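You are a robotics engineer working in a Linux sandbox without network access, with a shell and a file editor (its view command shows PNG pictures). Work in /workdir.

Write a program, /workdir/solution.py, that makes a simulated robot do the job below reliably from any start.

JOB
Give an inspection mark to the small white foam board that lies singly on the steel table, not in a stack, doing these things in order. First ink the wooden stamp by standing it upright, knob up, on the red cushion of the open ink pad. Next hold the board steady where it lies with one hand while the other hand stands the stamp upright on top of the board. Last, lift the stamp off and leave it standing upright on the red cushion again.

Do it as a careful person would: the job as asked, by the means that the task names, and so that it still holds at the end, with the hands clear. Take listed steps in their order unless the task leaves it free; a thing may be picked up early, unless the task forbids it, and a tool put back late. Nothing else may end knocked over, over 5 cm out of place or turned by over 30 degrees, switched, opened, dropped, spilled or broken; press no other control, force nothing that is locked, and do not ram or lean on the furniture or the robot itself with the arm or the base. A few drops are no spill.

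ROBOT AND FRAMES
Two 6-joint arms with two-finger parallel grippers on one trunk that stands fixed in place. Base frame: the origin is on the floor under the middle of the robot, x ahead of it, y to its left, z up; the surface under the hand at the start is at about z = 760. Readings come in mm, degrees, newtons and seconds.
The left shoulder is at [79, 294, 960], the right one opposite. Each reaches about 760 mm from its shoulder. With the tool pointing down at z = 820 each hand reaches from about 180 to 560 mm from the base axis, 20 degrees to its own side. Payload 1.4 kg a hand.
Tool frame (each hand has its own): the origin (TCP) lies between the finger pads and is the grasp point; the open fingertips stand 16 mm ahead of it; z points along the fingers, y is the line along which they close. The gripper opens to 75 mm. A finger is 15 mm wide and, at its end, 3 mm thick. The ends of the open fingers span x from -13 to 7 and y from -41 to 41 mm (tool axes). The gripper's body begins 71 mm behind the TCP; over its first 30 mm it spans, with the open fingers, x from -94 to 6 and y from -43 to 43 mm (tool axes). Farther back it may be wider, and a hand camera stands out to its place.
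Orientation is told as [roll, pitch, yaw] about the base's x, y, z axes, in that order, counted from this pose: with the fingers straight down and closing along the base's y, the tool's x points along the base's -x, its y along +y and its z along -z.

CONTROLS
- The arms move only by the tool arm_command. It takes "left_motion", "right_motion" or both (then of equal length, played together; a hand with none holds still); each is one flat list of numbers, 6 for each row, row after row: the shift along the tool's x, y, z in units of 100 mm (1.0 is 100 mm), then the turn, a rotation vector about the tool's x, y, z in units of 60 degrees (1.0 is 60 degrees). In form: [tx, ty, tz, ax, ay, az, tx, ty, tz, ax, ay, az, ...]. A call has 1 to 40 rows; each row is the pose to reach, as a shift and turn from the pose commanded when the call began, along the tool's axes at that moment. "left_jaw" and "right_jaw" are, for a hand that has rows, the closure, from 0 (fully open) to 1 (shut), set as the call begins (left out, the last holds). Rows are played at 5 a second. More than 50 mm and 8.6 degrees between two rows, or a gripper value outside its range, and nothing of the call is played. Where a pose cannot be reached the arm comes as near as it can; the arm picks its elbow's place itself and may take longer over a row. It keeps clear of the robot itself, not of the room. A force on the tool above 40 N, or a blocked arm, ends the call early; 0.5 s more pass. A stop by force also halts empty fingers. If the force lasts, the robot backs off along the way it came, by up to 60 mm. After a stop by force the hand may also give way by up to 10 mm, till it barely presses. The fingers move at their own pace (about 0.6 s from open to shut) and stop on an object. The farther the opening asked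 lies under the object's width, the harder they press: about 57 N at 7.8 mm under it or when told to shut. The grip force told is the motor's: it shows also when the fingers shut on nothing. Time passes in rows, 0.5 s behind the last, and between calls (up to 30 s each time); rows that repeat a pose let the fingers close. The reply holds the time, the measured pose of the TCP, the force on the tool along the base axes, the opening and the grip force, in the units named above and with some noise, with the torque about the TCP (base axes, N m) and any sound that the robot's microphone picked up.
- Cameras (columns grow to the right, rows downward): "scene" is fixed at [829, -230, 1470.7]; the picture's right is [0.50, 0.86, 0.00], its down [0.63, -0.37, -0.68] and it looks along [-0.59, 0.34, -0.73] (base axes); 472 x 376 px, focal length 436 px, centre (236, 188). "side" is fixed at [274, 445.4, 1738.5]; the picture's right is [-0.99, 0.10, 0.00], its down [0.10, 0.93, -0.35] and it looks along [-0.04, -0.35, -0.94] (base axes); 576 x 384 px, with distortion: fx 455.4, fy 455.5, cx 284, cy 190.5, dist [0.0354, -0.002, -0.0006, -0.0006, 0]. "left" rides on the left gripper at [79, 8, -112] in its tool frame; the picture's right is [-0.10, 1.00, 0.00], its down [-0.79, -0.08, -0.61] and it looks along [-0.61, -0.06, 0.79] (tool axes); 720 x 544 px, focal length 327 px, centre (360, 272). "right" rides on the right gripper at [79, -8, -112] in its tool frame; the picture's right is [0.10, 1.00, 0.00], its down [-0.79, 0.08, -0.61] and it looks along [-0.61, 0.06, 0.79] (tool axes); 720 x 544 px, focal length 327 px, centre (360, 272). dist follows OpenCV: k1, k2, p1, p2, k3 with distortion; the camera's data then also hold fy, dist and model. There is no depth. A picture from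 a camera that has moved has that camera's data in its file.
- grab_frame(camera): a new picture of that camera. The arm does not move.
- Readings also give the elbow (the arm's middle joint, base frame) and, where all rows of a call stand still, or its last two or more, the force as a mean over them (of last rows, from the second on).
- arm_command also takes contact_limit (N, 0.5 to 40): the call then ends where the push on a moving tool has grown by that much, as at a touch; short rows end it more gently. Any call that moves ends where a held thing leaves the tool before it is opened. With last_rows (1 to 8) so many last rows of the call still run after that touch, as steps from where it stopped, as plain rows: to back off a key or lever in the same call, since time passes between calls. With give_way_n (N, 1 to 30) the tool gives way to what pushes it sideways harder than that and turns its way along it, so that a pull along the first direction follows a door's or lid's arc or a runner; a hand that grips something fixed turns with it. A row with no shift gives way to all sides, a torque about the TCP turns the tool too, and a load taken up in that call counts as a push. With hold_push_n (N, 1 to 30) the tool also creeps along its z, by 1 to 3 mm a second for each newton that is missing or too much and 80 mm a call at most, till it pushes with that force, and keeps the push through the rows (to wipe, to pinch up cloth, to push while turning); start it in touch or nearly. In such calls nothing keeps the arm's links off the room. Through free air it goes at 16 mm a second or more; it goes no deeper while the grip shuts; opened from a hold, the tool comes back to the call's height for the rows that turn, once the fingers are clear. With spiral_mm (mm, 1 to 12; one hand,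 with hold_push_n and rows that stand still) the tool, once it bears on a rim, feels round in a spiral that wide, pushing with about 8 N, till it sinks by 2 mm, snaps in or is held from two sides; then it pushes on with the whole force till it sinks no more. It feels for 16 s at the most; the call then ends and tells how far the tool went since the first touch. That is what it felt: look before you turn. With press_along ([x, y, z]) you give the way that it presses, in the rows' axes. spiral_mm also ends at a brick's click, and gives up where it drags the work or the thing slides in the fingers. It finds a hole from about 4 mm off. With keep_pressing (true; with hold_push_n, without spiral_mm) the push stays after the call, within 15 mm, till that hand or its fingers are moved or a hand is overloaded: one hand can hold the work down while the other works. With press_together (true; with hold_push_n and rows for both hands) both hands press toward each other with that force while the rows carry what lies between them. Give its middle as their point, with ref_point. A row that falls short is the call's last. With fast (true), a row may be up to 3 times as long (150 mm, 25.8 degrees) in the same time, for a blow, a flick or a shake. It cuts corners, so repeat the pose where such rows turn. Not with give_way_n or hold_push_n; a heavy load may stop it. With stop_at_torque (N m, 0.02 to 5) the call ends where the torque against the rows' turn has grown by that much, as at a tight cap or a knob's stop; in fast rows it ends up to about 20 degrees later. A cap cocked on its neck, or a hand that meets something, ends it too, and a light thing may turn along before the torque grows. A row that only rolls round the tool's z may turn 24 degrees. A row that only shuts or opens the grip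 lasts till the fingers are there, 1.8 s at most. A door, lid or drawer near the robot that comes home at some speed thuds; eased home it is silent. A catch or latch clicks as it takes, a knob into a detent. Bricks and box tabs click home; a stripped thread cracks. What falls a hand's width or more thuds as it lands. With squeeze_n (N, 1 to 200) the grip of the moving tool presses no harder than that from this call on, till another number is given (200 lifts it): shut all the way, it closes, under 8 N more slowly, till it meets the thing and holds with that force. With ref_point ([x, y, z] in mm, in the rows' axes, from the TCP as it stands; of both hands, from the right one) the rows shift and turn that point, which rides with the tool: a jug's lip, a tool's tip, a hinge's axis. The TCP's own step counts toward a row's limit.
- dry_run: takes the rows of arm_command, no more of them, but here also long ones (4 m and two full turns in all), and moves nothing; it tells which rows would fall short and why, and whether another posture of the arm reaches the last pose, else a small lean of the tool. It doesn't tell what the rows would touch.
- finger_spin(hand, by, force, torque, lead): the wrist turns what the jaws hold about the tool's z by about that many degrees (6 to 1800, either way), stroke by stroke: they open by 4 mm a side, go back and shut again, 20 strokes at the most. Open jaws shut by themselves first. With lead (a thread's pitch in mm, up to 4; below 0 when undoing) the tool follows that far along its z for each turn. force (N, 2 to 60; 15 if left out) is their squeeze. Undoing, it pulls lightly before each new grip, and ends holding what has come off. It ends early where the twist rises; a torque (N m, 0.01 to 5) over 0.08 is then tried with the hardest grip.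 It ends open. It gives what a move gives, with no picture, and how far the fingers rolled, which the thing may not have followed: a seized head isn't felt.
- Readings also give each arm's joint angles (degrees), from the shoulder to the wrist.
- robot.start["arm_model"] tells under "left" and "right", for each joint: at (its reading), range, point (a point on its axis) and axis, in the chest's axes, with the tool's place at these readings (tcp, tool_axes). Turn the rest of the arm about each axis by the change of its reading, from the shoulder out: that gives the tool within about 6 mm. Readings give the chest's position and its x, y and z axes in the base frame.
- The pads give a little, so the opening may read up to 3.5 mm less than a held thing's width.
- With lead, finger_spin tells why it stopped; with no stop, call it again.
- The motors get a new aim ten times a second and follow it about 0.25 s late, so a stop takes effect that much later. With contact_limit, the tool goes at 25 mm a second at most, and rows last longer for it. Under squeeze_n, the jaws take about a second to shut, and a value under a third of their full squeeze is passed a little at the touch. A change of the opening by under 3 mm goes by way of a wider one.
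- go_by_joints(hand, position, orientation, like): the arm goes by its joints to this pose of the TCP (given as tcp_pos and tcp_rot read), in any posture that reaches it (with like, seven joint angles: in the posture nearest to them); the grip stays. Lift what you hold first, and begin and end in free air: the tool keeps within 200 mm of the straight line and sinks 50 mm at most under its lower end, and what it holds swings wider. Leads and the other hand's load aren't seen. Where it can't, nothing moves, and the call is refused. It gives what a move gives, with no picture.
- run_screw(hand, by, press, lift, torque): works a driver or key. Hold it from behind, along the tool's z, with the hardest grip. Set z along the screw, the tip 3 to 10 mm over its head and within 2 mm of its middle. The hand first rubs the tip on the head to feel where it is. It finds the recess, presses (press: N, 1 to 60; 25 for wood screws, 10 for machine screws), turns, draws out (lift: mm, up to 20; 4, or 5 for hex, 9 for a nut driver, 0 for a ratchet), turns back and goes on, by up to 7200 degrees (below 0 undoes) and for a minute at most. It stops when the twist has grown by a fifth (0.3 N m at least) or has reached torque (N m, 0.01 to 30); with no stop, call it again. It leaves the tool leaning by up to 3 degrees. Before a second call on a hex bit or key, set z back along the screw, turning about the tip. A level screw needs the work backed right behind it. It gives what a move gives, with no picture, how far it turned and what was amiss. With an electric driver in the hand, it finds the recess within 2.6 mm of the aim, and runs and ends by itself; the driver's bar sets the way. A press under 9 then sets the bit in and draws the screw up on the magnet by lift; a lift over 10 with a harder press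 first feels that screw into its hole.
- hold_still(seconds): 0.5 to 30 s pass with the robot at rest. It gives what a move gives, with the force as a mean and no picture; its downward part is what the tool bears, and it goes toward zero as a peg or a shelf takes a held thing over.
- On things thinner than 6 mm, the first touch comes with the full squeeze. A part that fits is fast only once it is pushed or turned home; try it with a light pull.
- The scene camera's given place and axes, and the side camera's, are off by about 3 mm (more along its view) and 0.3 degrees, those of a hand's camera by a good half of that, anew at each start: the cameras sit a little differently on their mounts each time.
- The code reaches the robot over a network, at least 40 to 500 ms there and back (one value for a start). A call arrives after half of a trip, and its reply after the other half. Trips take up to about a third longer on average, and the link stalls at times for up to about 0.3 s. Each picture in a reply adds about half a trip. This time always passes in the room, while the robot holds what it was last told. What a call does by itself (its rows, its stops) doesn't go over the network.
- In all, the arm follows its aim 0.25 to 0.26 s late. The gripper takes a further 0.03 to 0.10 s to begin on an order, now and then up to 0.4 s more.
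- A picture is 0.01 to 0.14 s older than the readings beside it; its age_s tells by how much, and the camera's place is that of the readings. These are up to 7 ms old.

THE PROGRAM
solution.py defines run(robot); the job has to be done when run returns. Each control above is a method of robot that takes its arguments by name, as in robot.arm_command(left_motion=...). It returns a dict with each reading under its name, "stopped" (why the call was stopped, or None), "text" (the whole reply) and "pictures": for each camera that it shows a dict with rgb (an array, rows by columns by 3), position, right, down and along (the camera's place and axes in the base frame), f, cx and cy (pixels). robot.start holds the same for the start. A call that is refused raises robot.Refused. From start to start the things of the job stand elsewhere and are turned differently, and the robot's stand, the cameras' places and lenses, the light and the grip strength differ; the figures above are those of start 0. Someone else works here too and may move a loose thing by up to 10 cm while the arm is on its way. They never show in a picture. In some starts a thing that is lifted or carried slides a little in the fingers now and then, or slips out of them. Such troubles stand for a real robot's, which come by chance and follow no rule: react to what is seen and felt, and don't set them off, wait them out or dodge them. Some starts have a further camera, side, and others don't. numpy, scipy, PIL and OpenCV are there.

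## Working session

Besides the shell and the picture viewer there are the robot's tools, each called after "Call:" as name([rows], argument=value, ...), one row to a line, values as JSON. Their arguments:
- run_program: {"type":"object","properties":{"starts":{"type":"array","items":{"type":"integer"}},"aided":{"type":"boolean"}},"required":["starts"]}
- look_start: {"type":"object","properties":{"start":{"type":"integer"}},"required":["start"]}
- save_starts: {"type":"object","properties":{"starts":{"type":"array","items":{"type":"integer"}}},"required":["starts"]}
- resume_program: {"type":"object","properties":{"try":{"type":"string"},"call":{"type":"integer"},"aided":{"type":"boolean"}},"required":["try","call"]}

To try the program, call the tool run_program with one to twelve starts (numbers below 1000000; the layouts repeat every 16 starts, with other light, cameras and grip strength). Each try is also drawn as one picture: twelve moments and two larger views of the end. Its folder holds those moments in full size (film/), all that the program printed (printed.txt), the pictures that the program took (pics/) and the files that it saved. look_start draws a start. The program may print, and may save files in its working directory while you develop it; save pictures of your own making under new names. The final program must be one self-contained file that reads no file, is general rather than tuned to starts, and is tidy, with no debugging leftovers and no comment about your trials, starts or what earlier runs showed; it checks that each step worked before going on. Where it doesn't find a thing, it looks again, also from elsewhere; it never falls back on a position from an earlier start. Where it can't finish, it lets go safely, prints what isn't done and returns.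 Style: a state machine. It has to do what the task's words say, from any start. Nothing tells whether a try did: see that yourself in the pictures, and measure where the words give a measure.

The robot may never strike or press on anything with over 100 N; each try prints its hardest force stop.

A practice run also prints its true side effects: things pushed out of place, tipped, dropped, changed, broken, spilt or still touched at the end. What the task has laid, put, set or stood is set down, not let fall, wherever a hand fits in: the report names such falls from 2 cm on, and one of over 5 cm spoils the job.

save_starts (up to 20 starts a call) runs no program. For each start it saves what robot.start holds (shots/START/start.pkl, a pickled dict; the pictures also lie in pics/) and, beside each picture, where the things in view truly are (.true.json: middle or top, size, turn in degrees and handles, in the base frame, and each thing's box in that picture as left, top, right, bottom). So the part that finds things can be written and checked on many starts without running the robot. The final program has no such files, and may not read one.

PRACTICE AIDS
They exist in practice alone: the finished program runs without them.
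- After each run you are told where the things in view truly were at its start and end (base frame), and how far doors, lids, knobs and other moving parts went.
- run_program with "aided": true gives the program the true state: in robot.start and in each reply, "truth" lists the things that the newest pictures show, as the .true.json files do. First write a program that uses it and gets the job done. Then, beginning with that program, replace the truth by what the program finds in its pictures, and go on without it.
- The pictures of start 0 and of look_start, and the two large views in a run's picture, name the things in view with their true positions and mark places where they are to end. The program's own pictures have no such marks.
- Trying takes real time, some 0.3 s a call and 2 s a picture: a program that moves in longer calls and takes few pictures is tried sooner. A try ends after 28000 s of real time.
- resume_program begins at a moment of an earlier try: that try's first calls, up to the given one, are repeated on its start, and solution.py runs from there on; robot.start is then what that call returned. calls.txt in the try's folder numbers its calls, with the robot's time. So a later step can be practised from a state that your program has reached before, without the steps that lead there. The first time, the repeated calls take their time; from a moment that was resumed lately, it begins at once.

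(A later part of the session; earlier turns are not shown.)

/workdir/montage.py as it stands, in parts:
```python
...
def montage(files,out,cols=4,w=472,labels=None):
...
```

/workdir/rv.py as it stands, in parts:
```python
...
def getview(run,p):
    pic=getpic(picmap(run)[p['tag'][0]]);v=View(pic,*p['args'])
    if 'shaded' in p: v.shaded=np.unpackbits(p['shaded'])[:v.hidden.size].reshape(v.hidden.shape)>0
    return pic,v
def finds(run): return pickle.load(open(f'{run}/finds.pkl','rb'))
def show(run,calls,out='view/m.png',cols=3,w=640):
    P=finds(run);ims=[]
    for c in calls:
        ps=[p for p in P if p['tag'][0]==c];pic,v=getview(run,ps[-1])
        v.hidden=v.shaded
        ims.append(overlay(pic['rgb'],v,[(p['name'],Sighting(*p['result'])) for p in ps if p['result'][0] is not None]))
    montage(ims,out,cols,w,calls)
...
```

```bash
cd /workdir && cat src/e_plans.py
```

```text
# ---------------------------------------------------------------- planning

CLEARANCE = 20.0        # of the carried stamp over what lies under it
EASY_TRANSFER = 7.0     # cost above which a stop on the table is considered

Transfer = namedtuple("Transfer", "cost hand grip goal")
Marking = namedtuple("Marking", "cost stamper grip mark hold")


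def knob_grips():
    """Poses of the tool on the knob, in the stamp's frame, and how much each is disliked."""
    tilts = (-60, -50, -40, -30, -15, 0, 10, 20, 30, 38, 45, 52, 60)
    azimuth, tilt, depth = corners(range(0, 360, 10), tilts, (8, -4)).T
    costs = np.minimum(((tilt - 24) / 22) ** 2, 5) + 4 * (depth < 0)
    return KNOB @ aim(azimuth, tilt) @ shift(4, 0, depth), costs


def board_marks():
    """Poses for the stamp near the middle of the board, in the board's frame, and their costs."""
    x, y, yaw = corners((-24, 0, 24), (-8, 8), range(0, 360, 90)).T
    return shift(x, y) @ turn("z", yaw), (x / 40) ** 2


def board_holds():
    """Poses of the shut hand that presses near the board's edge, in its frame, and their costs."""
    spots = np.vstack([corners((-58, 58), (-33, 0, 33), (0,)), corners((-25, 25), (-35, 35), (0,))])
    azimuth, tilt, roll = corners(range(0, 360, 15), range(-40, 51, 10), (-70, 0, 70)).T
    turns = aim(azimuth, tilt) @ turn("z", roll)
    costs = (lean(turns @ FINGERS_DOWN) / 35) ** 2 + 12 * np.abs(turns[:, 2, 1])
    poses = shift(*spots.T)[:, None] @ turns @ shift(*-FINGERTIP[0])
    return poses.reshape(-1, 4, 4), np.tile(costs, len(spots))


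GRIPS, GRIP_COSTS = knob_grips()
MARKS, MARK_COSTS = board_marks()
HOLDS, HOLD_COSTS = board_holds()
ON_CUSHION = turn("z", np.array([0, 180]))


def burden(hand, tools, terrain, opening=OPENING, touching=0):
    """How awkward the tool poses are; touching counts the balls of each finger that may touch."""
    joints = hand.joints_to(tools)
    costs = strain(joints)
    possible = np.isfinite(costs)
    centres, radii = hand.balls(joints[possible], opening)
    free = np.r_[:ARM_BALL_COUNT, ARM_BALL_COUNT + 2 * touching:len(radii)]
    room = terrain.room(centres[:, free], radii[free])
    costs[possible] += np.where(room > 0, ((16 - room).clip(0) / 10) ** 2, np.inf)
    return costs


def access(hand, tools, terrain, **options):
    """The burden of going in to the tool poses."""
    costs = burden(hand, tools, terrain, **options)
    possible = np.isfinite(costs)
    costs[possible] += burden(hand, standoff(tools[possible]), terrain) / 4
    return costs


def usable_grips(hand, stamp, terrain):
    """The grips by which the hand can take or leave the stamp at that pose, and their costs."""
    costs = GRIP_COSTS + access(hand, stamp @ GRIPS, terrain)
    return GRIPS[np.isfinite(costs)], costs[np.isfinite(costs)]


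def carry_path(start, goal, terrain):
    """Poses of the stamp on the straight way to above its goal, low over what lies there."""
    distance, angle = gap(start @ KNOB, goal @ KNOB)
    poses = line(start @ KNOB, goal @ KNOB, 2 + int(distance / 15 + angle / 8)) @ np.linalg.inv(KNOB)
    boxes = place(poses, STAMP_BOX)
    middles = boxes.mean(1)[:, :2]
    ground = (terrain.height(middles, 45) - 0.8 * cdist(middles, middles)).max(1)
    return shift(z=ground + CLEARANCE - boxes[..., 2].min(1)) @ poses


def can_carry(hand, grip, start, goal, terrain):
    return np.isfinite(burden(hand, carry_path(start, goal, terrain) @ grip, terrain)).all()


def cheapest(costs, count):
    """Indices of the least finite costs in an array, the least first."""
    order = np.argsort(costs, axis=None)[:min(count, np.isfinite(costs).sum())]
    return zip(*np.unravel_index(order, costs.shape))


def best_transfer(hands, stamp, goals, goal_costs, terrain):
    """The easiest way for one hand to take the stamp to one of the goals."""
    best = Transfer(np.inf, None, None, None)
    for hand in hands:
        grips, grip_costs = usable_grips(hand, stamp, terrain)
        costs = grip_costs + access(hand, goals[:, None] @ grips, terrain) + goal_costs[:, None]
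        for goal, grip in cheapest(costs, 60):
            if costs[goal, grip] >= best.cost:
                break
            if can_carry(hand, grips[grip], stamp, goals[goal], terrain):
                best = Transfer(costs[goal, grip], hand, grips[grip], goals[goal])
    return best


def free_spots(terrain, rest=UPRIGHT):
    """Poses for the stamp on bare parts of the table."""
    spots = corners(range(235, 480, 45), range(-225, 320, 45), (TABLE,))
    spots = spots[terrain.height(spots, 62) == TABLE]
    return (shift(*spots.T)[:, None] @ turn("z", np.arange(0, 360, 30)) @ rest).reshape(-1, 4, 4)


def way_cost(start, goals):
    return np.linalg.norm(goals[:, :2, 3] - start[:2, 3], axis=1) / 200


def plan_transfer(hands, things, terrain):
    """The next Transfer toward the cushion, and whether it ends there."""
    stamp, cushion = things["stamp"], things["pad"] @ ON_CUSHION
    direct = best_transfer(hands, stamp, cushion, np.zeros(2), terrain)
    if direct.cost < EASY_TRANSFER:
        return direct, True
    spots = free_spots(terrain)
    onward = np.full(len(spots), np.inf)
    for hand in hands:
        grips, grip_costs = usable_grips(hand, cushion[0], terrain)
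        costs = grip_costs + access(hand, spots[:, None] @ grips, terrain)
        onward = np.minimum(onward, costs.min(1, initial=np.inf))
    spots, onward = spots[onward < EASY_TRANSFER + 20], onward[onward < EASY_TRANSFER + 20]
    relay = best_transfer(hands, stamp, spots, onward + way_cost(stamp, spots), terrain)
    if relay.cost + 2 < direct.cost:
        return relay, False
    if direct.hand is None:
        raise Setback("no hand can take the stamp where it lies")
    return direct, True


def hand_part(hand, tools, opening):
    """The balls of forearm, wrist and hand at the tool poses."""
    centres, radii = hand.balls(hand.joints_to(tools), opening)
    return centres[..., UPPER_BALL_COUNT:, :], radii[UPPER_BALL_COUNT:]


def best_hold(holders, costs, obstacles, limit):
    """Index and cost of the best holding posture beside the obstacles, if under the limit."""
    among, room = np.flatnonzero(costs < limit), np.full(len(costs), np.inf)
    for (centres, radii), few in itertools.product(obstacles, (slice(0, None, 3), slice(None))):
        if not len(among):
            return None
        near = room_between((holders[0][among, few], holders[1][few]),
                            (centres[..., few, :], radii[few]))
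        room[among] = np.minimum(room[among], near)
        totals = costs + np.where(room > 12, ((38 - room).clip(0) / 11) ** 2, np.inf)
        among = among[totals[among] < limit]
    return min(zip(among, totals[among]), key=lambda pair: pair[1], default=None)


def plan_marking(hands, things, terrain, terrain_with_stamp):
    """Who stamps by which grip, and where on the board the stamp and the holding hand go."""
    stamp, board = things["stamp"], things["board"]
    best = Marking(30.0, None, None, None, None)
    for stamper in hands:
        grips, grip_costs = usable_grips(stamper, stamp, terrain)
        tools = board @ MARKS[:, None] @ grips
        costs = grip_costs + access(stamper, tools, terrain) + MARK_COSTS[:, None]
        hold_costs = HOLD_COSTS + access(stamper.other, board @ HOLDS, terrain_with_stamp,
                                         opening=0, touching=4)
        holds, hold_costs = HOLDS[np.isfinite(hold_costs)], hold_costs[np.isfinite(hold_costs)]
        holders, tried = hand_part(stamper.other, board @ holds, 0), set()
        for mark, grip in cheapest(costs, 1500):
            limit, key = best.cost - costs[mark, grip] - 0.5, tuple(tools[mark, grip].round(1).flat)
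            if limit < 0 or key in tried:
                continue
            path = carry_path(stamp, board @ MARKS[mark], terrain) @ grips[grip]
            if not np.isfinite(burden(stamper, path, terrain)).all():
                continue
            tried.add(key)
            foot = place(board @ MARKS[mark], corners((-14, 14), (0,), (12,))), np.full(2, 12.0)
            way = np.vstack([path[::3], standoff(stamp @ grips[grip])[None]])
            obstacles = (hand_part(stamper, tools[mark, grip], OPENING), foot,
                         hand_part(stamper, way, OPENING))
            found = best_hold(holders, hold_costs, obstacles, limit)
            if found:
                best = Marking(costs[mark, grip] + found[1], stamper, grips[grip], MARKS[mark],
                               holds[found[0]])
    if best.stamper is None:
        raise Setback("the two hands find no room on the board")
    return best
```

```bash
cd /workdir && cat src/f_job.py; cat dbg.py
```

```text
# ---------------------------------------------------------------- the job

class State(enum.Enum):
    SURVEY = "look over the table"
    FETCH = "take the stamp"
    STOP_OVER = "stand the stamp where it is easier to take"
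    INK = "ink the stamp on the cushion"
    HOLD = "hold the board"
    MARK = "stand the stamp on the held board"
    RETURN = "leave the stamp on the cushion"
    CHECK = "clear the hands and check"
    RECOVER = "free the hands"
    DONE = "done"


MAX_STEPS, MAX_SETBACKS = 90, 12
HOLD_FORCE, FOAM_GIVE = 5.0, 11.0
LOOKOUTS = ((310, 300, 10), (330, 120, 10), (430, 120, 30), (330, -20, 20))     # x, y, tilt

Holding = namedtuple("Holding", "pose idle_force")


def stands_on(stamp, surface, half):
    """Whether the stamp is upright, with its whole foot on that level rectangle."""
    foot = place(stamp, block(STAMP_HALF, 0, 0))
    return (lean(stamp) < 7 and abs(stamp[2, 3] - surface[2, 3]) < 7
            and within(surface, half, foot).min() > -1)


class Job:
    """The state machine. Each state's method returns the next state or raises Setback."""

    def __init__(self, robot):
        self.rig = Rig(robot)
        self.hands = self.rig.hands
        self.things = {}                    # poses; the stamp's is left out while it is held
        self.clutter = np.zeros(CELLS.shape[:2], bool)
        self.transfer = self.marking = self.holding = None
        self.inked = self.marked = False

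    def run(self):
        steps = {State.SURVEY: self.survey, State.FETCH: self.fetch,
                 State.STOP_OVER: self.stop_over, State.INK: self.ink, State.HOLD: self.hold,
                 State.MARK: self.mark, State.RETURN: self.put_back, State.CHECK: self.check,
                 State.RECOVER: self.recover}
        state, setbacks = State.SURVEY, 0
        for _ in range(MAX_STEPS):
            try:
                state = steps[state]()
            except Setback as setback:
                print(f"Could not {state.value}: {setback}.")
                state, setbacks = State.RECOVER, setbacks + 1
            if state is State.DONE:
                print("The board is marked, and the stamp stands on its cushion.")
                return
            if setbacks > MAX_SETBACKS:
                break
        self.give_up()

    # ------------------------------------------------------------ states

    def survey(self):
        self.locate_all()
        return State.FETCH

    def fetch(self):
        self.transfer, to_cushion = plan_transfer(self.hands, self.things, self.terrain("stamp"))
        self.transfer.hand.other.park(self.terrain())
        if not self.pick(self.transfer.hand, self.transfer.grip):
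            return State.FETCH
        if not to_cushion:
            return State.STOP_OVER
        return State.RETURN if self.marked else State.INK

    def stop_over(self):
        self.stand_on_table(self.transfer.hand, self.transfer.goal)
        return State.FETCH

    def ink(self):
        self.stand_on_cushion(self.transfer.hand, self.transfer.goal)
        self.inked = True
        return State.HOLD

    def hold(self):
        self.marking = plan_marking(self.hands, self.things, self.terrain("stamp"), self.terrain())
        holder = self.marking.stamper.other
        holder.other.park(self.terrain())
        holder.set_opening(FULL_OPENING)
        holder.travel(standoff(self.things["board"] @ self.marking.hold), self.terrain())
        if not self.look(holder, "board"):
            return State.HOLD
        holder.set_opening(0)
        holder.go_in(shift(z=22) @ self.things["board"] @ self.marking.hold)
        if not self.look(holder, "board"):
            return State.HOLD
        self.press_on_board(holder, self.things["board"] @ self.marking.hold)
        return State.MARK

    def mark(self):
        stamper, holder = self.marking.stamper, self.marking.stamper.other
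        if not self.pick(stamper, self.marking.grip):
            raise Setback("the stamp has been moved")
        if not self.carry_over(stamper, "board", self.marking.mark):
            raise Setback("the board has moved")
        self.require_hold(holder)
        self.stand(stamper, self.things["board"] @ self.marking.mark)
        if not stands_on(self.things["stamp"], self.things["board"], BOARD_HALF):
            raise Setback("the stamp does not stand on the board")
        self.require_hold(holder)
        self.marked = True
        self.grasp(stamper, self.marking.grip)
        return State.RETURN

    def put_back(self):
        hand = next(hand for hand in self.hands if hand.grip is not None)
        self.stand_on_cushion(hand, self.transfer.goal)
        return State.CHECK

    def check(self):
        self.locate_all()
        if not stands_on(self.things["stamp"], self.things["pad"], TRAY_HALF):
            print("The stamp does not stand on the cushion any more.")
            return State.FETCH
        return State.DONE

    def recover(self):
        for hand in self.hands:
            if hand.grip is not None and hand.holds_something():
                self.put_down_nearby(hand)
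            hand.grip = None
        return State.SURVEY

    def give_up(self):
        for hand in sorted(self.hands, key=lambda hand: hand.grip is None):
            with contextlib.suppress(Setback):
                if hand.grip is not None and hand.holds_something():
                    self.lower_and_let_go(hand)
                self.clear_away(hand)
        left_undone = ([State.INK] * (not self.inked) + [State.MARK] * (not self.marked)
                       + [State.RETURN])
        print("Not done: " + "; ".join(state.value for state in left_undone) + ".")

    # ------------------------------------------------------------ looking

    def terrain(self, *without):
        return Terrain(self.things, self.clutter, without)

    def locate_all(self):
        """Clear the hands away and find the three things."""
        for hand in sorted(self.hands, key=lambda hand: hand.opening < 5):
            self.clear_away(hand)
        views = [self.rig.view(camera) for camera in self.rig.fixed_cameras]
        for name in ("board", "pad", "stamp"):
            self.locate(name, views, self.hands)
        self.clutter = np.any([clutter_in(view, self.things) for view in views], axis=0)

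    def locate(self, name, views, free_hands):
        """Find a thing in the fixed cameras' views, or else with the free hands' cameras."""
        best = Sighting(None, None, 0.0)
        for view in views:
            if best.quality < SURE:
                best = better(best, find(view, name, np.zeros(6), self.things))
        for (x, y, tilt), hand in itertools.product(LOOKOUTS, free_hands):
            if best.quality >= LIKELY:
                break
            side = 1 if hand.name == "left" else -1
            azimuth = np.degrees(np.arctan2(side * y - ARM_FOOT[hand.name][1], x))
            hand.travel(shift(x, side * y, 990) @ aim(azimuth, tilt), self.terrain())
            best = better(best, find(hand.view(), name, hand.error, self.things))
            hand.park(self.terrain())
        if best.quality < FAINT:
            raise Setback(f"the {name} is nowhere to be seen")
        self.things[name] = settled(best.pose)

    def look(self, hand, name, view=None):
        """Place a thing and the hand exactly, by its camera; False if the thing has moved."""
        sighting = find(view or hand.view(), name, hand.error, self.things)
        before = self.things[name]
        if sighting.quality < (LIKELY if moved(before, sighting.pose) else FAINT):
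            if hand.grip is None:
                raise Setback(f"the {name} is not where it was")
            self.locate(name, [self.rig.view(camera) for camera in self.rig.fixed_cameras], [])
            return False
        self.things[name], hand.error = settled(sighting.pose), sighting.error
        return not moved(before, sighting.pose)

    def look_at_grip(self, hand):
        """Measure how the stamp sits in the fingers; return the view, with the stamp shaded."""
        if not hand.holds_something():
            raise Setback("the stamp is not in the fingers")
        view = hand.view()
        sighting = find_held(view, hand.stamp, hand.error)
        if sighting.quality < FAINT:
            raise Setback("the stamp does not show in the fingers")
        hand.grip = np.linalg.inv(sighting.pose) @ hand.pose
        view.shaded |= view.silhouette(STAMP_PARTS, sighting.pose, hand.error)
        return view

    def require_hold(self, holder):
        force = holder.bearing() - self.holding.idle_force
        if force < HOLD_FORCE / 3 or gap(self.holding.pose, holder.pose)[0] > 8:
            raise Setback("the board is not held")

    # ------------------------------------------------------------ handling

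    def clear_away(self, hand):
        if hand.close_in and hand.opening > 5:
            hand.set_opening(OPENING)
        hand.back_off()
        hand.park(self.terrain())

    def press_on_board(self, holder, pose):
        """Press the fingertips on the board, whose top gives way."""
        holder.settle(shift(z=16) @ pose)
        holder.press(shift(z=5) @ pose, 0)
        idle_force = holder.bearing()
        for push in (HOLD_FORCE, HOLD_FORCE + 2, HOLD_FORCE + 4):
            holder.press(shift(z=-FOAM_GIVE) @ pose, push)
            sunk = pose[2, 3] - holder.pose[2, 3]
            if sunk > 2 * FOAM_GIVE:
                break
            if holder.bearing() - idle_force > 0.75 * HOLD_FORCE:
                self.holding = Holding(holder.pose, idle_force)
                self.things["board"] = shift(z=-FOAM_GIVE) @ self.things["board"]
                return
        raise Setback("the fingertips do not bear on the board")

    def pick(self, hand, grip):
        """Take the stamp by its knob and lift it; False if it turns out to be elsewhere."""
        hand.back_off()
        hand.set_opening(OPENING)
        hand.travel(standoff(self.things["stamp"] @ grip), self.terrain("stamp"))
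        if not self.look(hand, "stamp"):
            return False
        hand.go_in(self.things["stamp"] @ grip)
        if not self.look(hand, "stamp"):
            return False
        self.grasp(hand, grip)
        return True

    def grasp(self, hand, grip):
        """With the open fingers round the knob, shut them and lift."""
        hand.settle(self.things["stamp"] @ grip)
        hand.set_opening(0)
        if not hand.holds_something():
            raise Setback("the fingers missed the knob")
        hand.grip = np.linalg.inv(self.things.pop("stamp")) @ hand.pose
        hand.glide(shift(z=CLEARANCE) @ hand.pose, SLOW)
        self.look_at_grip(hand)

    def carry(self, hand, goal):
        """Carry the stamp to above the goal; return the hand's view there."""
        terrain = self.terrain()
        path = hand.joints_to(carry_path(hand.stamp, goal, terrain) @ hand.grip)
        hand.require_room(path, terrain)
        hand.follow(path, GENTLE)
        return self.look_at_grip(hand)

    def carry_over(self, hand, name, spot):
        """Carry the stamp to above a spot on a thing; False if the thing has moved."""
        return self.look(hand, name, self.carry(hand, self.things[name] @ spot))

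    def stand(self, hand, goal):
        """From above the goal, set the stamp down, let go of it and see where it stands."""
        for _ in range(3):
            hand.settle(shift(z=12) @ goal @ hand.grip)
            hand.touch_down(goal @ hand.grip)
            self.look_at_grip(hand)
            miss = difference(goal, hand.stamp)
            if np.hypot(*miss[:2]) < 8 and np.linalg.norm(miss[3:]) < 9:
                break
            hand.glide(shift(z=CLEARANCE) @ hand.pose, SLOW)
            self.look_at_grip(hand)
        else:
            raise Setback("the stamp does not come down square")
        self.let_go(hand)
        sighting = find_held(hand.view(), self.things["stamp"], hand.error)
        if sighting.quality < FAINT or lean(sighting.pose) > 7:
            raise Setback("the stamp did not stay upright")
        self.things["stamp"] = settled(shift(z=goal[2, 3] - sighting.pose[2, 3]) @ sighting.pose)
        hand.error[2] += goal[2, 3] - sighting.pose[2, 3]

    def let_go(self, hand):
        hand.relax()
        self.things["stamp"], hand.grip = hand.stamp, None
        hand.set_opening(OPENING)

    def stand_on_table(self, hand, goal):
        self.carry(hand, goal)
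        self.stand(hand, goal)

    def stand_on_cushion(self, hand, like_pose):
        spot = like(self.things["pad"], like_pose)
        self.things["pad"] = spot
        if not any(self.carry_over(hand, "pad", UPRIGHT) for _ in range(3)):
            raise Setback("the pad is not where it was")
        self.stand(hand, self.things["pad"])
        if not stands_on(self.things["stamp"], self.things["pad"], CUSHION_HALF - 2):
            raise Setback("the stamp is not wholly on the cushion")

    def put_down_nearby(self, hand):
        """Stand the held stamp on a bare spot, or failing that leave it where it is."""
        terrain = self.terrain()
        goals = free_spots(terrain)
        costs = burden(hand, goals @ hand.grip, terrain) + 4 * way_cost(hand.stamp, goals)
        with contextlib.suppress(Setback):
            for (index,) in cheapest(costs, 30):
                if can_carry(hand, hand.grip, hand.stamp, goals[index], terrain):
                    return self.stand_on_table(hand, goals[index])
        if hand.grip is not None and hand.holds_something():
            self.lower_and_let_go(hand)

    def lower_and_let_go(self, hand):
        box = place(hand.stamp, STAMP_BOX)
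        drop = box[:, 2].min() - surface_under(box, self.things).max()
        with contextlib.suppress(Setback):
            hand.touch_down(shift(z=-drop) @ hand.pose)
        self.let_go(hand)


def run(robot):
    Job(robot).run()
# ---- development logging (appended in dev builds only)
import pickle,time,functools,traceback
np.set_printoptions(precision=1,suppress=True,linewidth=200,floatmode='fixed',sign=' ')
_F=open('dbg.txt','w');_S={'n':0,'t':0,'truth':{},'pics':[],'last':None}
def _pr(*a): print(f"[{_S['n']:3d} t{_S['t']:5.0f}]",*a,file=_F,flush=True)
def _p(T): return 'None' if T is None else f"{T[:3,3]} yaw {heading(T):.0f} lean {lean(T):.1f}"
_call=Rig.call
def _c(self,control,**k):
    r=_call(self,control,**k);_S['n']+=1;_S['t']=r.get('time',_S['t'])
    if r.get('stopped'): _pr('STOPPED',r['stopped'],'|',r['text'][:300].replace('\n',' '))
    elif 'sound' in r.get('text','') or 'thud' in r.get('text',''): _pr('SOUND',[l for l in r['text'].split('\n') if 'sound' in l or 'thud' in l])
    if control=='grab_frame':
        t=r.get('truth');o={}
        if t:
            for x in (t['things'] if isinstance(t,dict) else t):
                if x['name']=='inspection stamp': o['stamp']=x
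                if x['name']=='ink pad' and 'top' in x: o['pad']=x
                if x['name']=='white foam block': o['board']=x
        _S['truth']=o;_S['last']=(_S['n'],k['camera'])
    return r
Rig.call=_c
_vi=View.__init__
def _v(self,picture,grey=None,mount=None,opening=0.0):
    _vi(self,picture,grey,mount,opening);self.tag=_S['last'];self.truth=_S['truth'];self.args=(grey,mount,opening)
View.__init__=_v
def _tr(view,name):
    x=view.truth.get(name)
    return '' if not x else f" | true {x.get('centre',x.get('top'))} yaw {x['yaw']} tilt {x.get('tilt')} foot {x.get('foot_top_z',[0])[0]}"
_find=find
def find(view,name,error,things):
    t0=time.process_time();r=_find(view,name,error,things)
    _pr('  find',view.tag,name,f'q{r.quality:.2f}',_p(r.pose),'err',r.error if view.on_hand else '',f'{time.process_time()-t0:.1f}s',_tr(view,name))
    _S['pics'].append(dict(kind='find',tag=view.tag,args=view.args,name=name,error=error.copy(),things=dict(things),result=tuple(r),shaded=np.packbits(view.shaded),truth=view.truth));return r
_held=find_held
def find_held(view,expected,error):
    r=_held(view,expected,error)
    _pr('  held',view.tag,f'q{r.quality:.2f}',_p(r.pose),'d',None if r.pose is None else difference(expected,r.pose),_tr(view,'stamp'))
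    _S['pics'].append(dict(kind='held',tag=view.tag,args=view.args,name='stamp',error=error.copy(),expected=expected,result=tuple(r),truth=view.truth));return r
def _wrap(cls,name,after=None):
    f=getattr(cls,name)
    def g(self,*a,**k):
        if cls is Job: _pr('==',name)
        try: r=f(self,*a,**k)
        except Setback as e:
            if cls is Job: _pr('!! SETBACK',name,e)
            raise
        if after: _pr('   ',self.name[0],name,*after(self,a,r))
        return r
    setattr(cls,name,g)
for _n in 'survey fetch stop_over ink hold mark put_back check recover give_up'.split(): _wrap(Job,_n)
_wrap(Hand,'travel',lambda s,a,r:(difference(a[0],s.pose),'q',s.joints.round()))
_wrap(Hand,'settle',lambda s,a,r:(difference(a[0],s.pose),))
_wrap(Hand,'touch_down',lambda s,a,r:(difference(a[0],s.pose),'F',s.reading('ft_force')))
_wrap(Hand,'bearing',lambda s,a,r:(s.reading('mean force'),))
_wrap(Hand,'set_opening',lambda s,a,r:(a[0],s.opening,s.reading('finger_force')))
_run=run
def run(robot):
    try: _run(robot)
    finally: pickle.dump(_S['pics'],open('finds.pkl','wb'))
```

```bash
cd /workdir && python sm.py 011_start2 . | cut -c1-230 | head -120; cat rv.py; cat sm.py
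```

```text
## runs/011_start2 survey fetch ink hold mark recover survey fetch ink hold mark recover survey fetch ink hold mark put_back check
[0 t 0] == survey
[2 t 4] l travel [-0.7 -1.2 -0.7 0.0 0.0 0.0] q [20.0 -1.0 104.0 69.0 -1.0 5.0]
[4 t 8] r travel [0.6 0.2 0.0 -0.1 0.1 0.2] q [-20.0 -1.0 104.0 70.0 1.0 -5.0]
[6 t 8] find (5, 'scene') board q0.99 [500.5 16.0 793.9] yaw 95 lean 0.0 err 0.1s | true [501.0, 18.0, 777.0] yaw 95.0 tilt 0 foot 760.0
[6 t 8] find (5, 'scene') pad q0.88 [451.5 214.4 774.0] yaw -5 lean 0.2 err 0.1s | true [454.0, 217.0, 774.0] yaw -5.0 tilt None foot 0
[6 t 8] find (5, 'scene') stamp q0.86 [392.1 -124.0 760.0] yaw 92 lean 0.1 err 0.5s | true [392.0, -122.0, 798.0] yaw 90.0 tilt 0 foot 760.0
[6 t 8] find (6, 'side') stamp q0.95 [397.5 -118.9 760.0] yaw 90 lean 0.0 err 0.1s | true [392.0, -122.0, 798.0] yaw 90.0 tilt 0 foot 760.0
[6 t 8] == fetch
[7 t 11] l set_opening 62.0 62.7 0.1
[8 t 17] l travel [-1.0 1.6 -1.6 0.1 0.2 0.3] q [-51.0 35.0 79.0 35.0 1.0 -2.0]
[9 t 17] find (9, 'left') stamp q0.98 [395.9 -123.7 759.9] yaw 91 lean 0.2 err [0.9 2.7 2.5 -0.3 1.5 0.6] 0.2s | true [392.0, -122.0, 798.0] yaw 90.0 tilt 0 foot 760.0
[11 t 19] find (11, 'left') stamp q0.98 [397.2 -124.0 760.0] yaw 91 lean 0.0 err [0.2 2.8 0.8 -0.6 1.7 0.5] 0.2s | true [392.0, -122.0, 798.0] yaw 90.0 tilt 0 foot 760.0
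[13 t 22] l settle [1.8 0.7 0.0 0.1 -0.2 0.2]
[14 t 24] l set_opening 0 26.7 38.6
[16 t 26] held (16, 'left') q0.91 [394.1 -124.2 778.5] yaw 90 lean 2.2 d [-1.3 -0.3 1.9 -0.9 1.9 -0.1] | true [393.0, -120.0, 815.0] yaw 90.0 tilt 2 foot 776.0
[16 t 26] == ink
[18 t 32] held (18, 'left') q0.89 [450.5 211.7 792.4] yaw 174 lean 0.7 d [0.4 -0.6 0.9 -0.3 0.4 -0.1] | true [446.0, 206.0, 832.0] yaw 174.0 tilt 2 foot 793.0
[18 t 32] find (18, 'left') pad q0.79 [454.6 217.0 774.0] yaw 175 lean 0.1 err [-1.6 1.4 0.1 -3.8 0.5 -0.2] 0.2s | true [454.0, 217.0, 774.0] yaw -5.0 tilt None foot 0
[20 t 35] l settle [-0.1 0.4 -1.0 0.3 0.2 0.1]
[21 t 37] l touch_down [1.0 2.9 -1.1 0.4 0.1 0.2] F [0.7, -1.2, 4.1]
[22 t 37] held (22, 'left') q0.89 [455.9 220.6 772.3] yaw 176 lean 0.5 d [0.3 0.3 -0.6 0.1 0.2 0.0] | true [452.0, 217.0, 813.0] yaw 176.0 tilt 2 foot 774.0
[24 t 41] l set_opening 62.0 61.3 0.0
[25 t 41] held (25, 'left') q0.95 [456.3 220.5 772.5] yaw 176 lean 1.5 d [0.0 0.1 -0.5 -2.0 0.0 -0.0] | true [453.0, 218.0, 812.0] yaw 176.0 tilt 0 foot 774.0
[25 t 41] == hold
[27 t 49] l travel [-1.7 1.0 0.1 0.5 0.4 0.5] q [18.0 -3.0 106.0 68.0 4.0 3.0]
[27 t 49] r set_opening 75.0 75.1 0.0
[28 t 55] r travel [1.4 -0.3 4.2 -0.1 -0.7 0.0] q [9.0 59.0 52.0 77.0 39.0 75.0]
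[29 t 55] find (29, 'right') board q0.95 [499.7 17.4 794.1] yaw 95 lean 0.3 err [0.4 -0.8 -7.0 -3.3 1.0 -0.2] 0.1s | true [501.0, 18.0, 777.0] yaw 95.0 tilt 0 foot 760.0
[30 t 59] r set_opening 0 0.0 27.3
[32 t 61] find (32, 'right') board q0.96 [499.7 18.0 794.2] yaw 95 lean 0.1 err [0.4 -1.1 -8.3 -3.2 0.9 -0.4] 0.1s | true [501.0, 18.0, 777.0] yaw 95.0 tilt 0 foot 760.0
[33 t 62] r settle [0.8 0.4 -1.0 -0.1 0.1 -0.1]
[35 t 65] r bearing [-0.38, 0.14, 1.6]
[37 t 68] r bearing [-2.4, -1.37, 7.01]
[37 t 68] == mark
[37 t 68] l set_opening 62.0 61.3 0.0
[38 t 71] l travel [0.3 -0.6 2.8 -0.3 -0.4 -0.7] q [-13.0 16.0 100.0 43.0 3.0 3.0]
[39 t 71] find (39, 'left') stamp q0.98 [455.5 218.9 773.9] yaw 175 lean 0.1 err [-1.1 2.2 5.1 -1.3 0.4 0.2] 0.2s | true [453.0, 218.0, 812.0] yaw 176.0 tilt 0 foot 774.0
[41 t 74] find (41, 'left') stamp q0.89 [455.8 217.5 773.9] yaw 175 lean 0.0 err [-1.3 3.0 5.0 -1.3 0.1 0.1] 0.2s | true [453.0, 218.0, 812.0] yaw 176.0 tilt 0 foot 774.0
[45 t 78] l settle [-1.2 0.7 -1.4 0.1 0.2 0.1]
[46 t 81] l set_opening 0 26.7 40.0
[48 t 82] held (48, 'left') q0.75 [456.2 215.8 790.6] yaw 175 lean 3.6 d [1.5 0.2 -2.4 2.0 3.0 -0.3] | true [452.0, 215.0, 832.0] yaw 176.0 tilt 2 foot 793.0
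[50 t 87] held (50, 'left') q0.74 [488.4 44.5 804.8] yaw -176 lean 1.3 d [-0.5 0.3 -0.3 0.4 1.2 -0.8] | true [481.0, 46.0, 845.0] yaw -174.0 tilt 2 foot 805.0
[50 t 87] find (50, 'left') board q0.73 [491.5 18.0 783.2] yaw 95 lean 0.5 err [3.3 3.0 4.3 -2.3 8.6 1.0] 0.2s | true [500.0, 19.0, 771.0] yaw 95.0 tilt 0 foot 754.0
[51 t 89] r bearing [-3.83, -1.14, 7.04]
[52 t 91] l settle [-1.6 0.3 0.1 0.1 0.4 0.1]
[53 t 93] l touch_down [1.6 3.2 -0.2 0.4 0.0 0.2] F [1.1, -2.8, 3.9]
[54 t 93] held (54, 'left') q0.77 [478.2 46.0 786.1] yaw -173 lean 1.4 d [-4.6 1.2 3.1 1.0 -0.4 1.1] | true [469.0, 43.0, 823.0] yaw -174.0 tilt 9 foot 780.0
[56 t 98] l set_opening 62.0 61.9 0.1
[57 t 98] held (57, 'left') q0.88 [478.3 45.6 782.8] yaw -173 lean 7.9 d [-0.7 0.2 -4.0 -2.1 8.4 0.4] | true [476.0, 45.0, 820.0] yaw -174.0 tilt 0 foot 781.0
[57 t 98] !! SETBACK mark the stamp did not stay upright
[57 t 98] == recover
[57 t 98] == survey
[57 t 98] l set_opening 62.0 61.9 0.1
[59 t 105] l travel [-0.8 2.3 -0.3 -0.0 -0.1 0.3] q [21.0 -10.0 113.0 60.0 -2.0 6.0]
[61 t 112] r travel [1.1 -0.1 0.9 -0.6 -0.6 -0.4] q [-22.0 -1.0 102.0 71.0 4.0 -6.0]
[63 t 112] find (62, 'scene') board q0.94 [500.3 28.6 783.3] yaw 95 lean 0.7 err 0.1s | true [500.0, 19.0, 777.0] yaw 95.0 tilt 0 foot 760.0
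[63 t 112] find (62, 'scene') pad q0.83 [451.5 214.0 774.0] yaw 174 lean 0.2 err 0.1s | true [454.0, 217.0, 774.0] yaw -5.0 tilt None foot 0
[63 t 112] find (63, 'side') pad q0.98 [459.2 219.5 774.0] yaw 175 lean 0.0 err 0.1s | true [454.0, 217.0, 774.0] yaw -5.0 tilt None foot 0
[63 t 112] find (62, 'scene') stamp q0.89 [476.1 49.7 786.8] yaw -175 lean 1.3 err 0.1s | true [476.0, 45.0, 832.0] yaw -174.0 tilt 0 foot 794.0
[63 t 112] == fetch
[63 t 112] l set_opening 62.0 61.9 0.0
[64 t 117] l travel [4.2 -3.5 2.3 -0.9 -0.4 0.2] q [-38.0 36.0 69.0 58.0 24.0 -59.0]
[65 t 117] find (65, 'left') stamp q0.96 [481.0 48.2 787.0] yaw -174 lean 0.5 err [0.5 3.9 -3.1 -2.0 2.1 0.3] 0.1s | true [476.0, 45.0, 832.0] yaw -174.0 tilt 0 foot 794.0
[67 t 119] find (67, 'left') stamp q0.90 [482.4 49.5 787.0] yaw -174 lean 0.1 err [-0.3 3.2 -4.4 -1.8 0.9 0.3] 0.2s | true [476.0, 45.0, 832.0] yaw -174.0 tilt 0 foot 794.0
[71 t 123] l settle [-3.9 1.2 -1.3 0.4 0.7 -0.3]
[72 t 126] l set_opening 0 26.6 39.8
[74 t 128] held (74, 'left') q0.85 [480.9 48.4 801.9] yaw -175 lean 2.2 d [-0.5 -1.0 0.9 -2.4 -0.3 -0.2] | true [475.0, 48.0, 847.0] yaw -174.0 tilt 3 foot 807.0
[74 t 128] == ink
[76 t 131] held (76, 'left') q0.85 [458.6 219.1 796.2] yaw 174 lean 0.8 d [-1.0 -0.4 -0.8 -0.5 -0.2 -0.9] | true [454.0, 215.0, 842.0] yaw 174.0 tilt 1 foot 803.0
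[76 t 131] find (76, 'left') pad q0.90 [457.0 220.2 773.8] yaw 175 lean 0.1 err [0.9 2.7 2.2 -2.5 1.0 0.2] 0.1s | true [454.0, 217.0, 774.0] yaw -5.0 tilt None foot 0
[77 t 133] l settle [-0.1 0.4 0.4 -0.2 0.1 -0.1]
[78 t 135] l touch_down [-0.1 0.1 -0.8 -0.2 0.1 0.2] F [-0.6, -0.1, 4.5]
[79 t 135] held (79, 'left') q0.87 [456.8 219.8 773.2] yaw 175 lean 0.5 d [0.0 -0.4 0.2 0.1 -0.6 -0.1] | true [452.0, 218.0, 813.0] yaw 175.0 tilt 1 foot 774.0
[81 t 139] l set_opening 62.0 61.9 0.0
[82 t 139] held (82, 'left') q0.97 [457.5 220.6 773.0] yaw 175 lean 0.4 d [0.2 0.2 -0.6 -0.2 0.6 -0.1] | true [452.0, 218.0, 812.0] yaw 175.0 tilt 0 foot 774.0
[82 t 139] == hold
[84 t 147] l travel [2.5 0.7 2.7 0.5 -0.9 -0.1] q [18.0 -4.0 106.0 67.0 2.0 4.0]
[85 t 149] r set_opening 75.0 74.9 0.1
[86 t 155] r travel [0.9 0.5 1.6 0.1 0.0 0.0] q [10.0 60.0 55.0 73.0 42.0 76.0]
[87 t 155] find (87, 'right') board q0.98 [499.4 22.0 783.6] yaw 95 lean 0.3 err [0.9 2.5 -17.8 -3.4 1.0 -0.3] 0.1s | true [500.0, 19.0, 777.0] yaw 95.0 tilt 0 foot 760.0
[88 t 159] r set_opening 0 0.1 34.2
[90 t 160] find (90, 'right') board q0.95 [499.4 22.7 783.6] yaw 95 lean 0.1 err [0.9 2.2 -19.1 -3.2 0.9 -0.5] 0.2s | true [500.0, 19.0, 777.0] yaw 95.0 tilt 0 foot 760.0
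[92 t 163] r settle [0.0 -1.8 -0.7 -0.0 0.1 0.0]
[94 t 166] r bearing [-2.47, -1.04, 1.61]
[96 t 169] r bearing [-0.41, -0.51, 5.91]
[96 t 169] == mark
[96 t 169] l set_opening 62.0 61.9 0.0
[97 t 173] l travel [-0.5 1.1 -1.2 -0.1 0.3 0.2] q [-10.0 17.0 100.0 44.0 -6.0 24.0]
[98 t 173] find (98, 'left') stamp q0.81 [457.4 220.2 773.7] yaw 174 lean 0.1 err [1.0 2.9 5.8 0.0 0.2 1.8] 1.0s | true [452.0, 218.0, 812.0] yaw 175.0 tilt 0 foot 774.0
[100 t 176] find (100, 'left') stamp q0.84 [456.6 217.8 773.7] yaw 175 lean 0.1 err [1.4 4.3 4.7 -1.0 0.4 -0.1] 1.2s | true [452.0, 218.0, 812.0] yaw 175.0 tilt 0 foot 774.0
[101 t 179] l settle [-0.5 -0.0 -1.8 -0.2 0.3 -0.2]
[102 t 182] l set_opening 0 26.4 40.0
[104 t 183] held (104, 'left') q0.69 [453.5 218.3 793.0] yaw 175 lean 2.5 d [0.3 0.9 1.4 2.4 -0.0 -0.1] | true [449.0, 216.0, 831.0] yaw 175.0 tilt 2 foot 791.0
[106 t 188] held (106, 'left') q0.69 [506.9 49.2 793.5] yaw -175 lean 0.1 d [-0.2 -0.3 -0.3 0.4 0.0 0.1] | true [501.0, 50.0, 830.0] yaw -175.0 tilt 1 foot 791.0
[106 t 188] find (106, 'left') board q0.84 [496.8 17.7 793.9] yaw 95 lean 0.1 err [1.4 4.3 6.8 -3.7 2.0 -0.1] 0.3s | true [500.0, 19.0, 771.0] yaw 95.0 tilt 0 foot 754.0
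[106 t 188] !! SETBACK mark the board has moved
[106 t 188] == recover
[108 t 194] held (108, 'left') q0.74 [369.5 44.8 788.9] yaw 119 lean 0.5 d [0.2 0.7 -0.2 -0.3 0.4 -0.1] | true [368.0, 46.0, 824.0] yaw 120.0 tilt 3 foot 784.0
[109 t 196] l settle [0.2 0.8 -0.2 0.5 0.4 0.4]
[110 t 199] l touch_down [0.2 -0.4 4.0 -0.3 -0.5 0.2] F [1.9, -1.7, 7.5]
[111 t 199] held (111, 'left') q0.74 [370.9 44.0 764.0] yaw 120 lean 0.6 d [0.2 -0.4 -0.0 -0.2 0.0 -0.0] | true [369.0, 46.0, 799.0] yaw 121.0 tilt 3 foot 760.0
[113 t 203] l set_opening 62.0 61.6 0.1
[114 t 203] held (114, 'left') q0.85 [371.4 43.3 763.5] yaw 120 lean 2.9 d [-0.3 0.1 -1.3 -2.0 1.7 -0.1] | true [371.0, 46.0, 798.0] yaw 121.0 tilt 0 foot 760.0
[114 t 203] == survey
[114 t 203] l set_opening 62.0 61.6 0.1
[116 t 213] l travel [-0.9 -2.1 -1.4 0.1 0.2 -0.6] q [17.0 -5.0 108.0 66.0 3.0 3.0]
[118 t 220] r travel [-2.7 -0.7 0.6 0.0 0.4 -0.0] q [-23.0 -1.0 99.0 75.0 4.0 -8.0]
[120 t 220] find (119, 'scene') board q0.99 [499.4 17.0 793.9] yaw 95 lean 0.0 err 0.1s | true [500.0, 19.0, 777.0] yaw 95.0 tilt 0 foot 760.0
[120 t 220] find (119, 'scene') pad q0.89 [451.9 214.6 773.8] yaw 175 lean 0.2 err 0.1s | true [454.0, 217.0, 774.0] yaw -5.0 tilt None foot 0
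[120 t 220] find (119, 'scene') stamp q0.93 [371.6 42.6 760.0] yaw 119 lean 0.1 err 0.1s | true [371.0, 46.0, 798.0] yaw 121.0 tilt 0 foot 760.0
[120 t 220] == fetch
[120 t 220] l set_opening 62.0 61.6 0.1
[121 t 228] l travel [2.0 -3.3 2.7 -0.8 -0.8 0.5] q [-38.0 21.0 97.0 47.0 -9.0 41.0]
[122 t 228] find (122, 'left') stamp q0.90 [373.5 43.6 759.9] yaw 119 lean 0.2 err [0.4 3.7 5.8 -1.5 0.3 0.2] 0.2s | true [371.0, 46.0, 798.0] yaw 121.0 tilt 0 foot 760.0
[124 t 230] find (124, 'left') stamp q0.85 [372.4 44.4 760.0] yaw 119 lean 0.0 err [1.0 3.3 3.4 -1.2 0.7 -0.8] 1.3s | true [371.0, 46.0, 798.0] yaw 121.0 tilt 0 foot 760.0
[128 t 236] l settle [0.5 0.7 -1.0 -0.1 0.1 0.3]
[129 t 238] l set_opening 0 26.6 40.1
[131 t 240] held (131, 'left') q0.77 [373.3 43.8 777.4] yaw 120 lean 2.7 d [0.7 0.6 0.3 1.2 -2.4 0.5] | true [369.0, 45.0, 816.0] yaw 121.0 tilt 3 foot 776.0
[131 t 240] == ink
from dev import *
import json,os
def picmap(run):
    calls=[int(l.split()[0]) for l in open(f'{run}/calls.txt') if 'grab_frame' in l]
    files=[f for f in sorted(glob.glob(f'{run}/pics/*.png'),key=lambda f:int(os.path.basename(f).split('_')[0])) if not os.path.basename(f).startswith('000_')]
    return dict(zip(calls,files))
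def getpic(f):
    j=json.load(open(f[:-4]+'.json'));j=j.get('camera',j) if isinstance(j.get('camera'),dict) else j
    j=dict(j);j['rgb']=cv2.imread(f)[...,::-1].copy();return j
def getview(run,p):
    pic=getpic(picmap(run)[p['tag'][0]]);v=View(pic,*p['args'])
    if 'shaded' in p: v.shaded=np.unpackbits(p['shaded'])[:v.hidden.size].reshape(v.hidden.shape)>0
    return pic,v
def finds(run): return pickle.load(open(f'{run}/finds.pkl','rb'))
def show(run,calls,out='view/m.png',cols=3,w=640):
    P=finds(run);ims=[]
    for c in calls:
        ps=[p for p in P if p['tag'][0]==c];pic,v=getview(run,ps[-1])
        v.hidden=v.shaded
        ims.append(overlay(pic['rgb'],v,[(p['name'],Sighting(*p['result'])) for p in ps if p['result'][0] is not None]))
    montage(ims,out,cols,w,calls)
if __name__=='__main__':
    import sys
    run=glob.glob(f'runs/{sys.argv[1]}*')[0];cs=[int(x) for x in sys.argv[2:]];show(run,cs,cols=min(3,len(cs)))
import sys,glob,re
pat=re.compile(sys.argv[2]) if len(sys.argv)>2 else re.compile('SETBACK|STOPPED|SOUND')
for r in sorted(glob.glob(f'runs/{sys.argv[1]}*')):
    L=open(r+'/dbg.txt').read().splitlines();print('##',r,' '.join(l.split('== ')[1] for l in L if '== ' in l))
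    for l in L:
        if pat.search(l): print(re.sub(' +',' ',l).replace('[ ','[')[:230])
```

```bash
cd /workdir && python rv.py 011_start2 55 57 106 && ls runs | tail -20
```

```text
Traceback (most recent call last):
  File "/workdir/rv.py", line 24, in <module>
    run=glob.glob(f'runs/{sys.argv[1]}*')[0];cs=[int(x) for x in sys.argv[2:]];show(run,cs,cols=min(3,len(cs)))
                                                                               ~~~~^^^^^^^^^^^^^^^^^^^^^^^^^^^^
  File "/workdir/rv.py", line 18, in show
    ps=[p for p in P if p['tag'][0]==c];pic,v=getview(run,ps[-1])
                                                          ~~^^^^
IndexError: list index out of range
```

```bash
cd /workdir && python - <<'E'
from rv import *
show('runs/011_start2',[50,54,57,106],cols=2,w=720)
E
```

```text
(no output)
```

View /workdir/view/m.png

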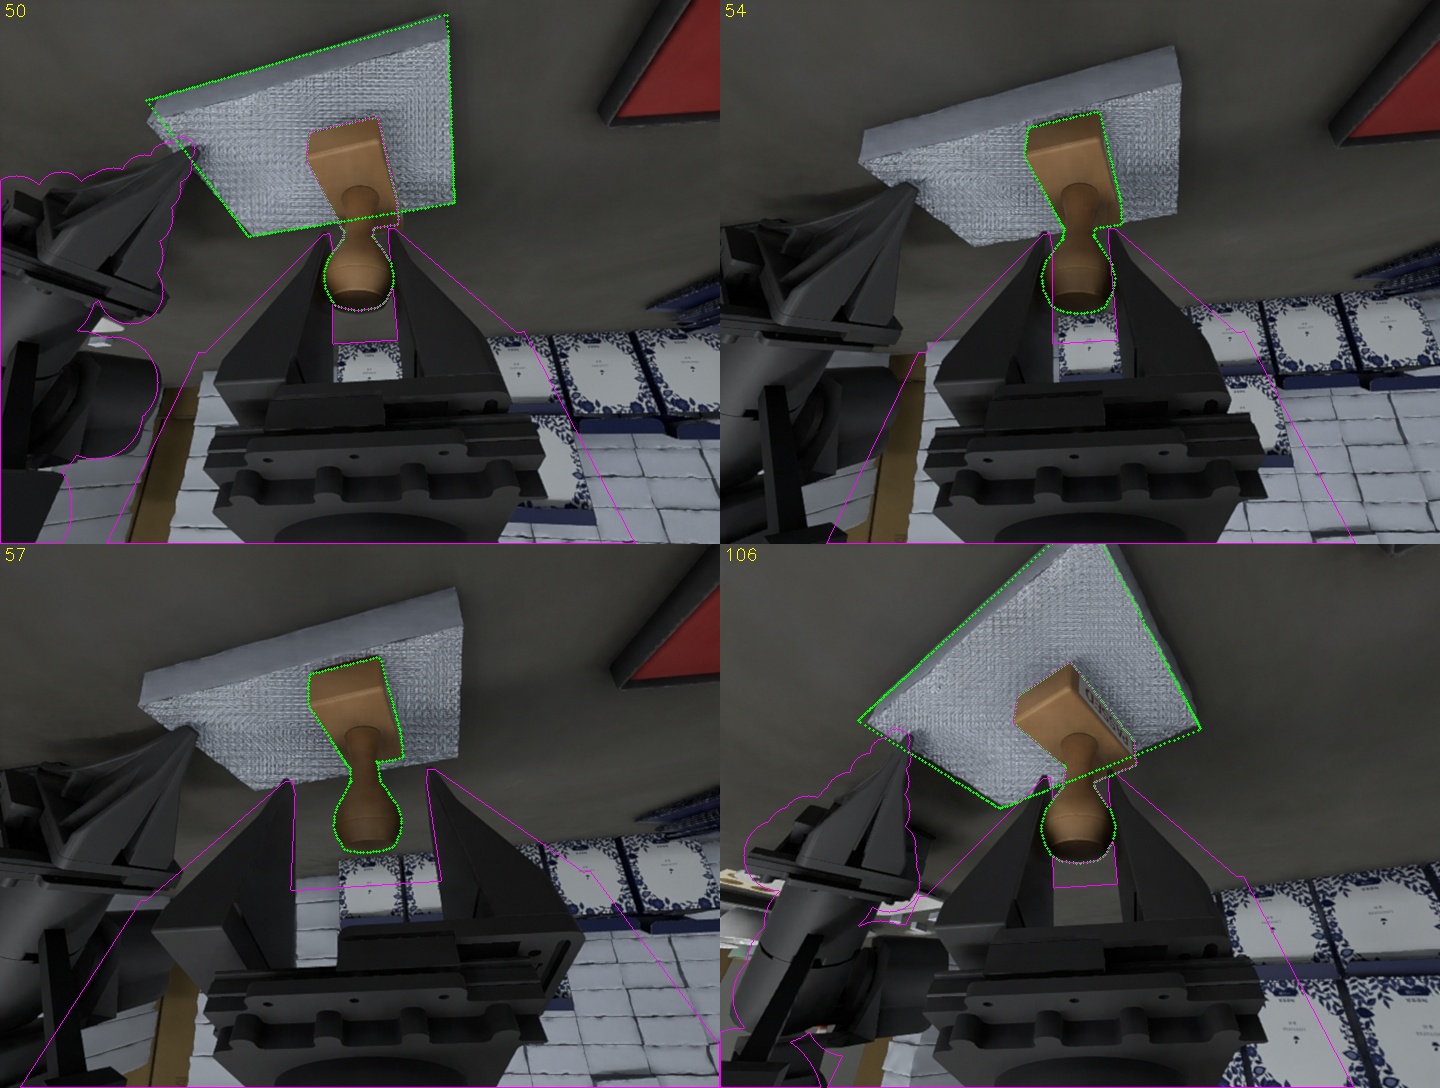

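```bash
cd /workdir && python - <<'E'
from rv import *
ims=[];lab=[]
for run in sorted(glob.glob('runs/01[01]*')+glob.glob('runs/009*')):
    try:P=finds(run)
    except Exception as e: print(run,e);continue
    for p in P:
        if p['kind']=='find' and p['name']=='board' and p['args'][1] is not None and 20<p['args'][2]<35:
            pic,v=getview(run,p)
            im=pic['rgb'].copy();m=v.masks['board']
            im2=im.copy();im2[m]=(im2[m]*0.6+np.array([0,100,0])).astype(np.uint8)
            ims+= [im[:330],im2[:330]];lab+=[run[5:]+str(p['tag'][0]),'%.2f'%p['result'][2]]
print(len(ims))
montage(ims[:24],'view/m.png',4,480,lab[:24])
E
```

```text
runs/010_start8 [Errno 2] No such file or directory: 'runs/010_start8/finds.pkl'
14
```

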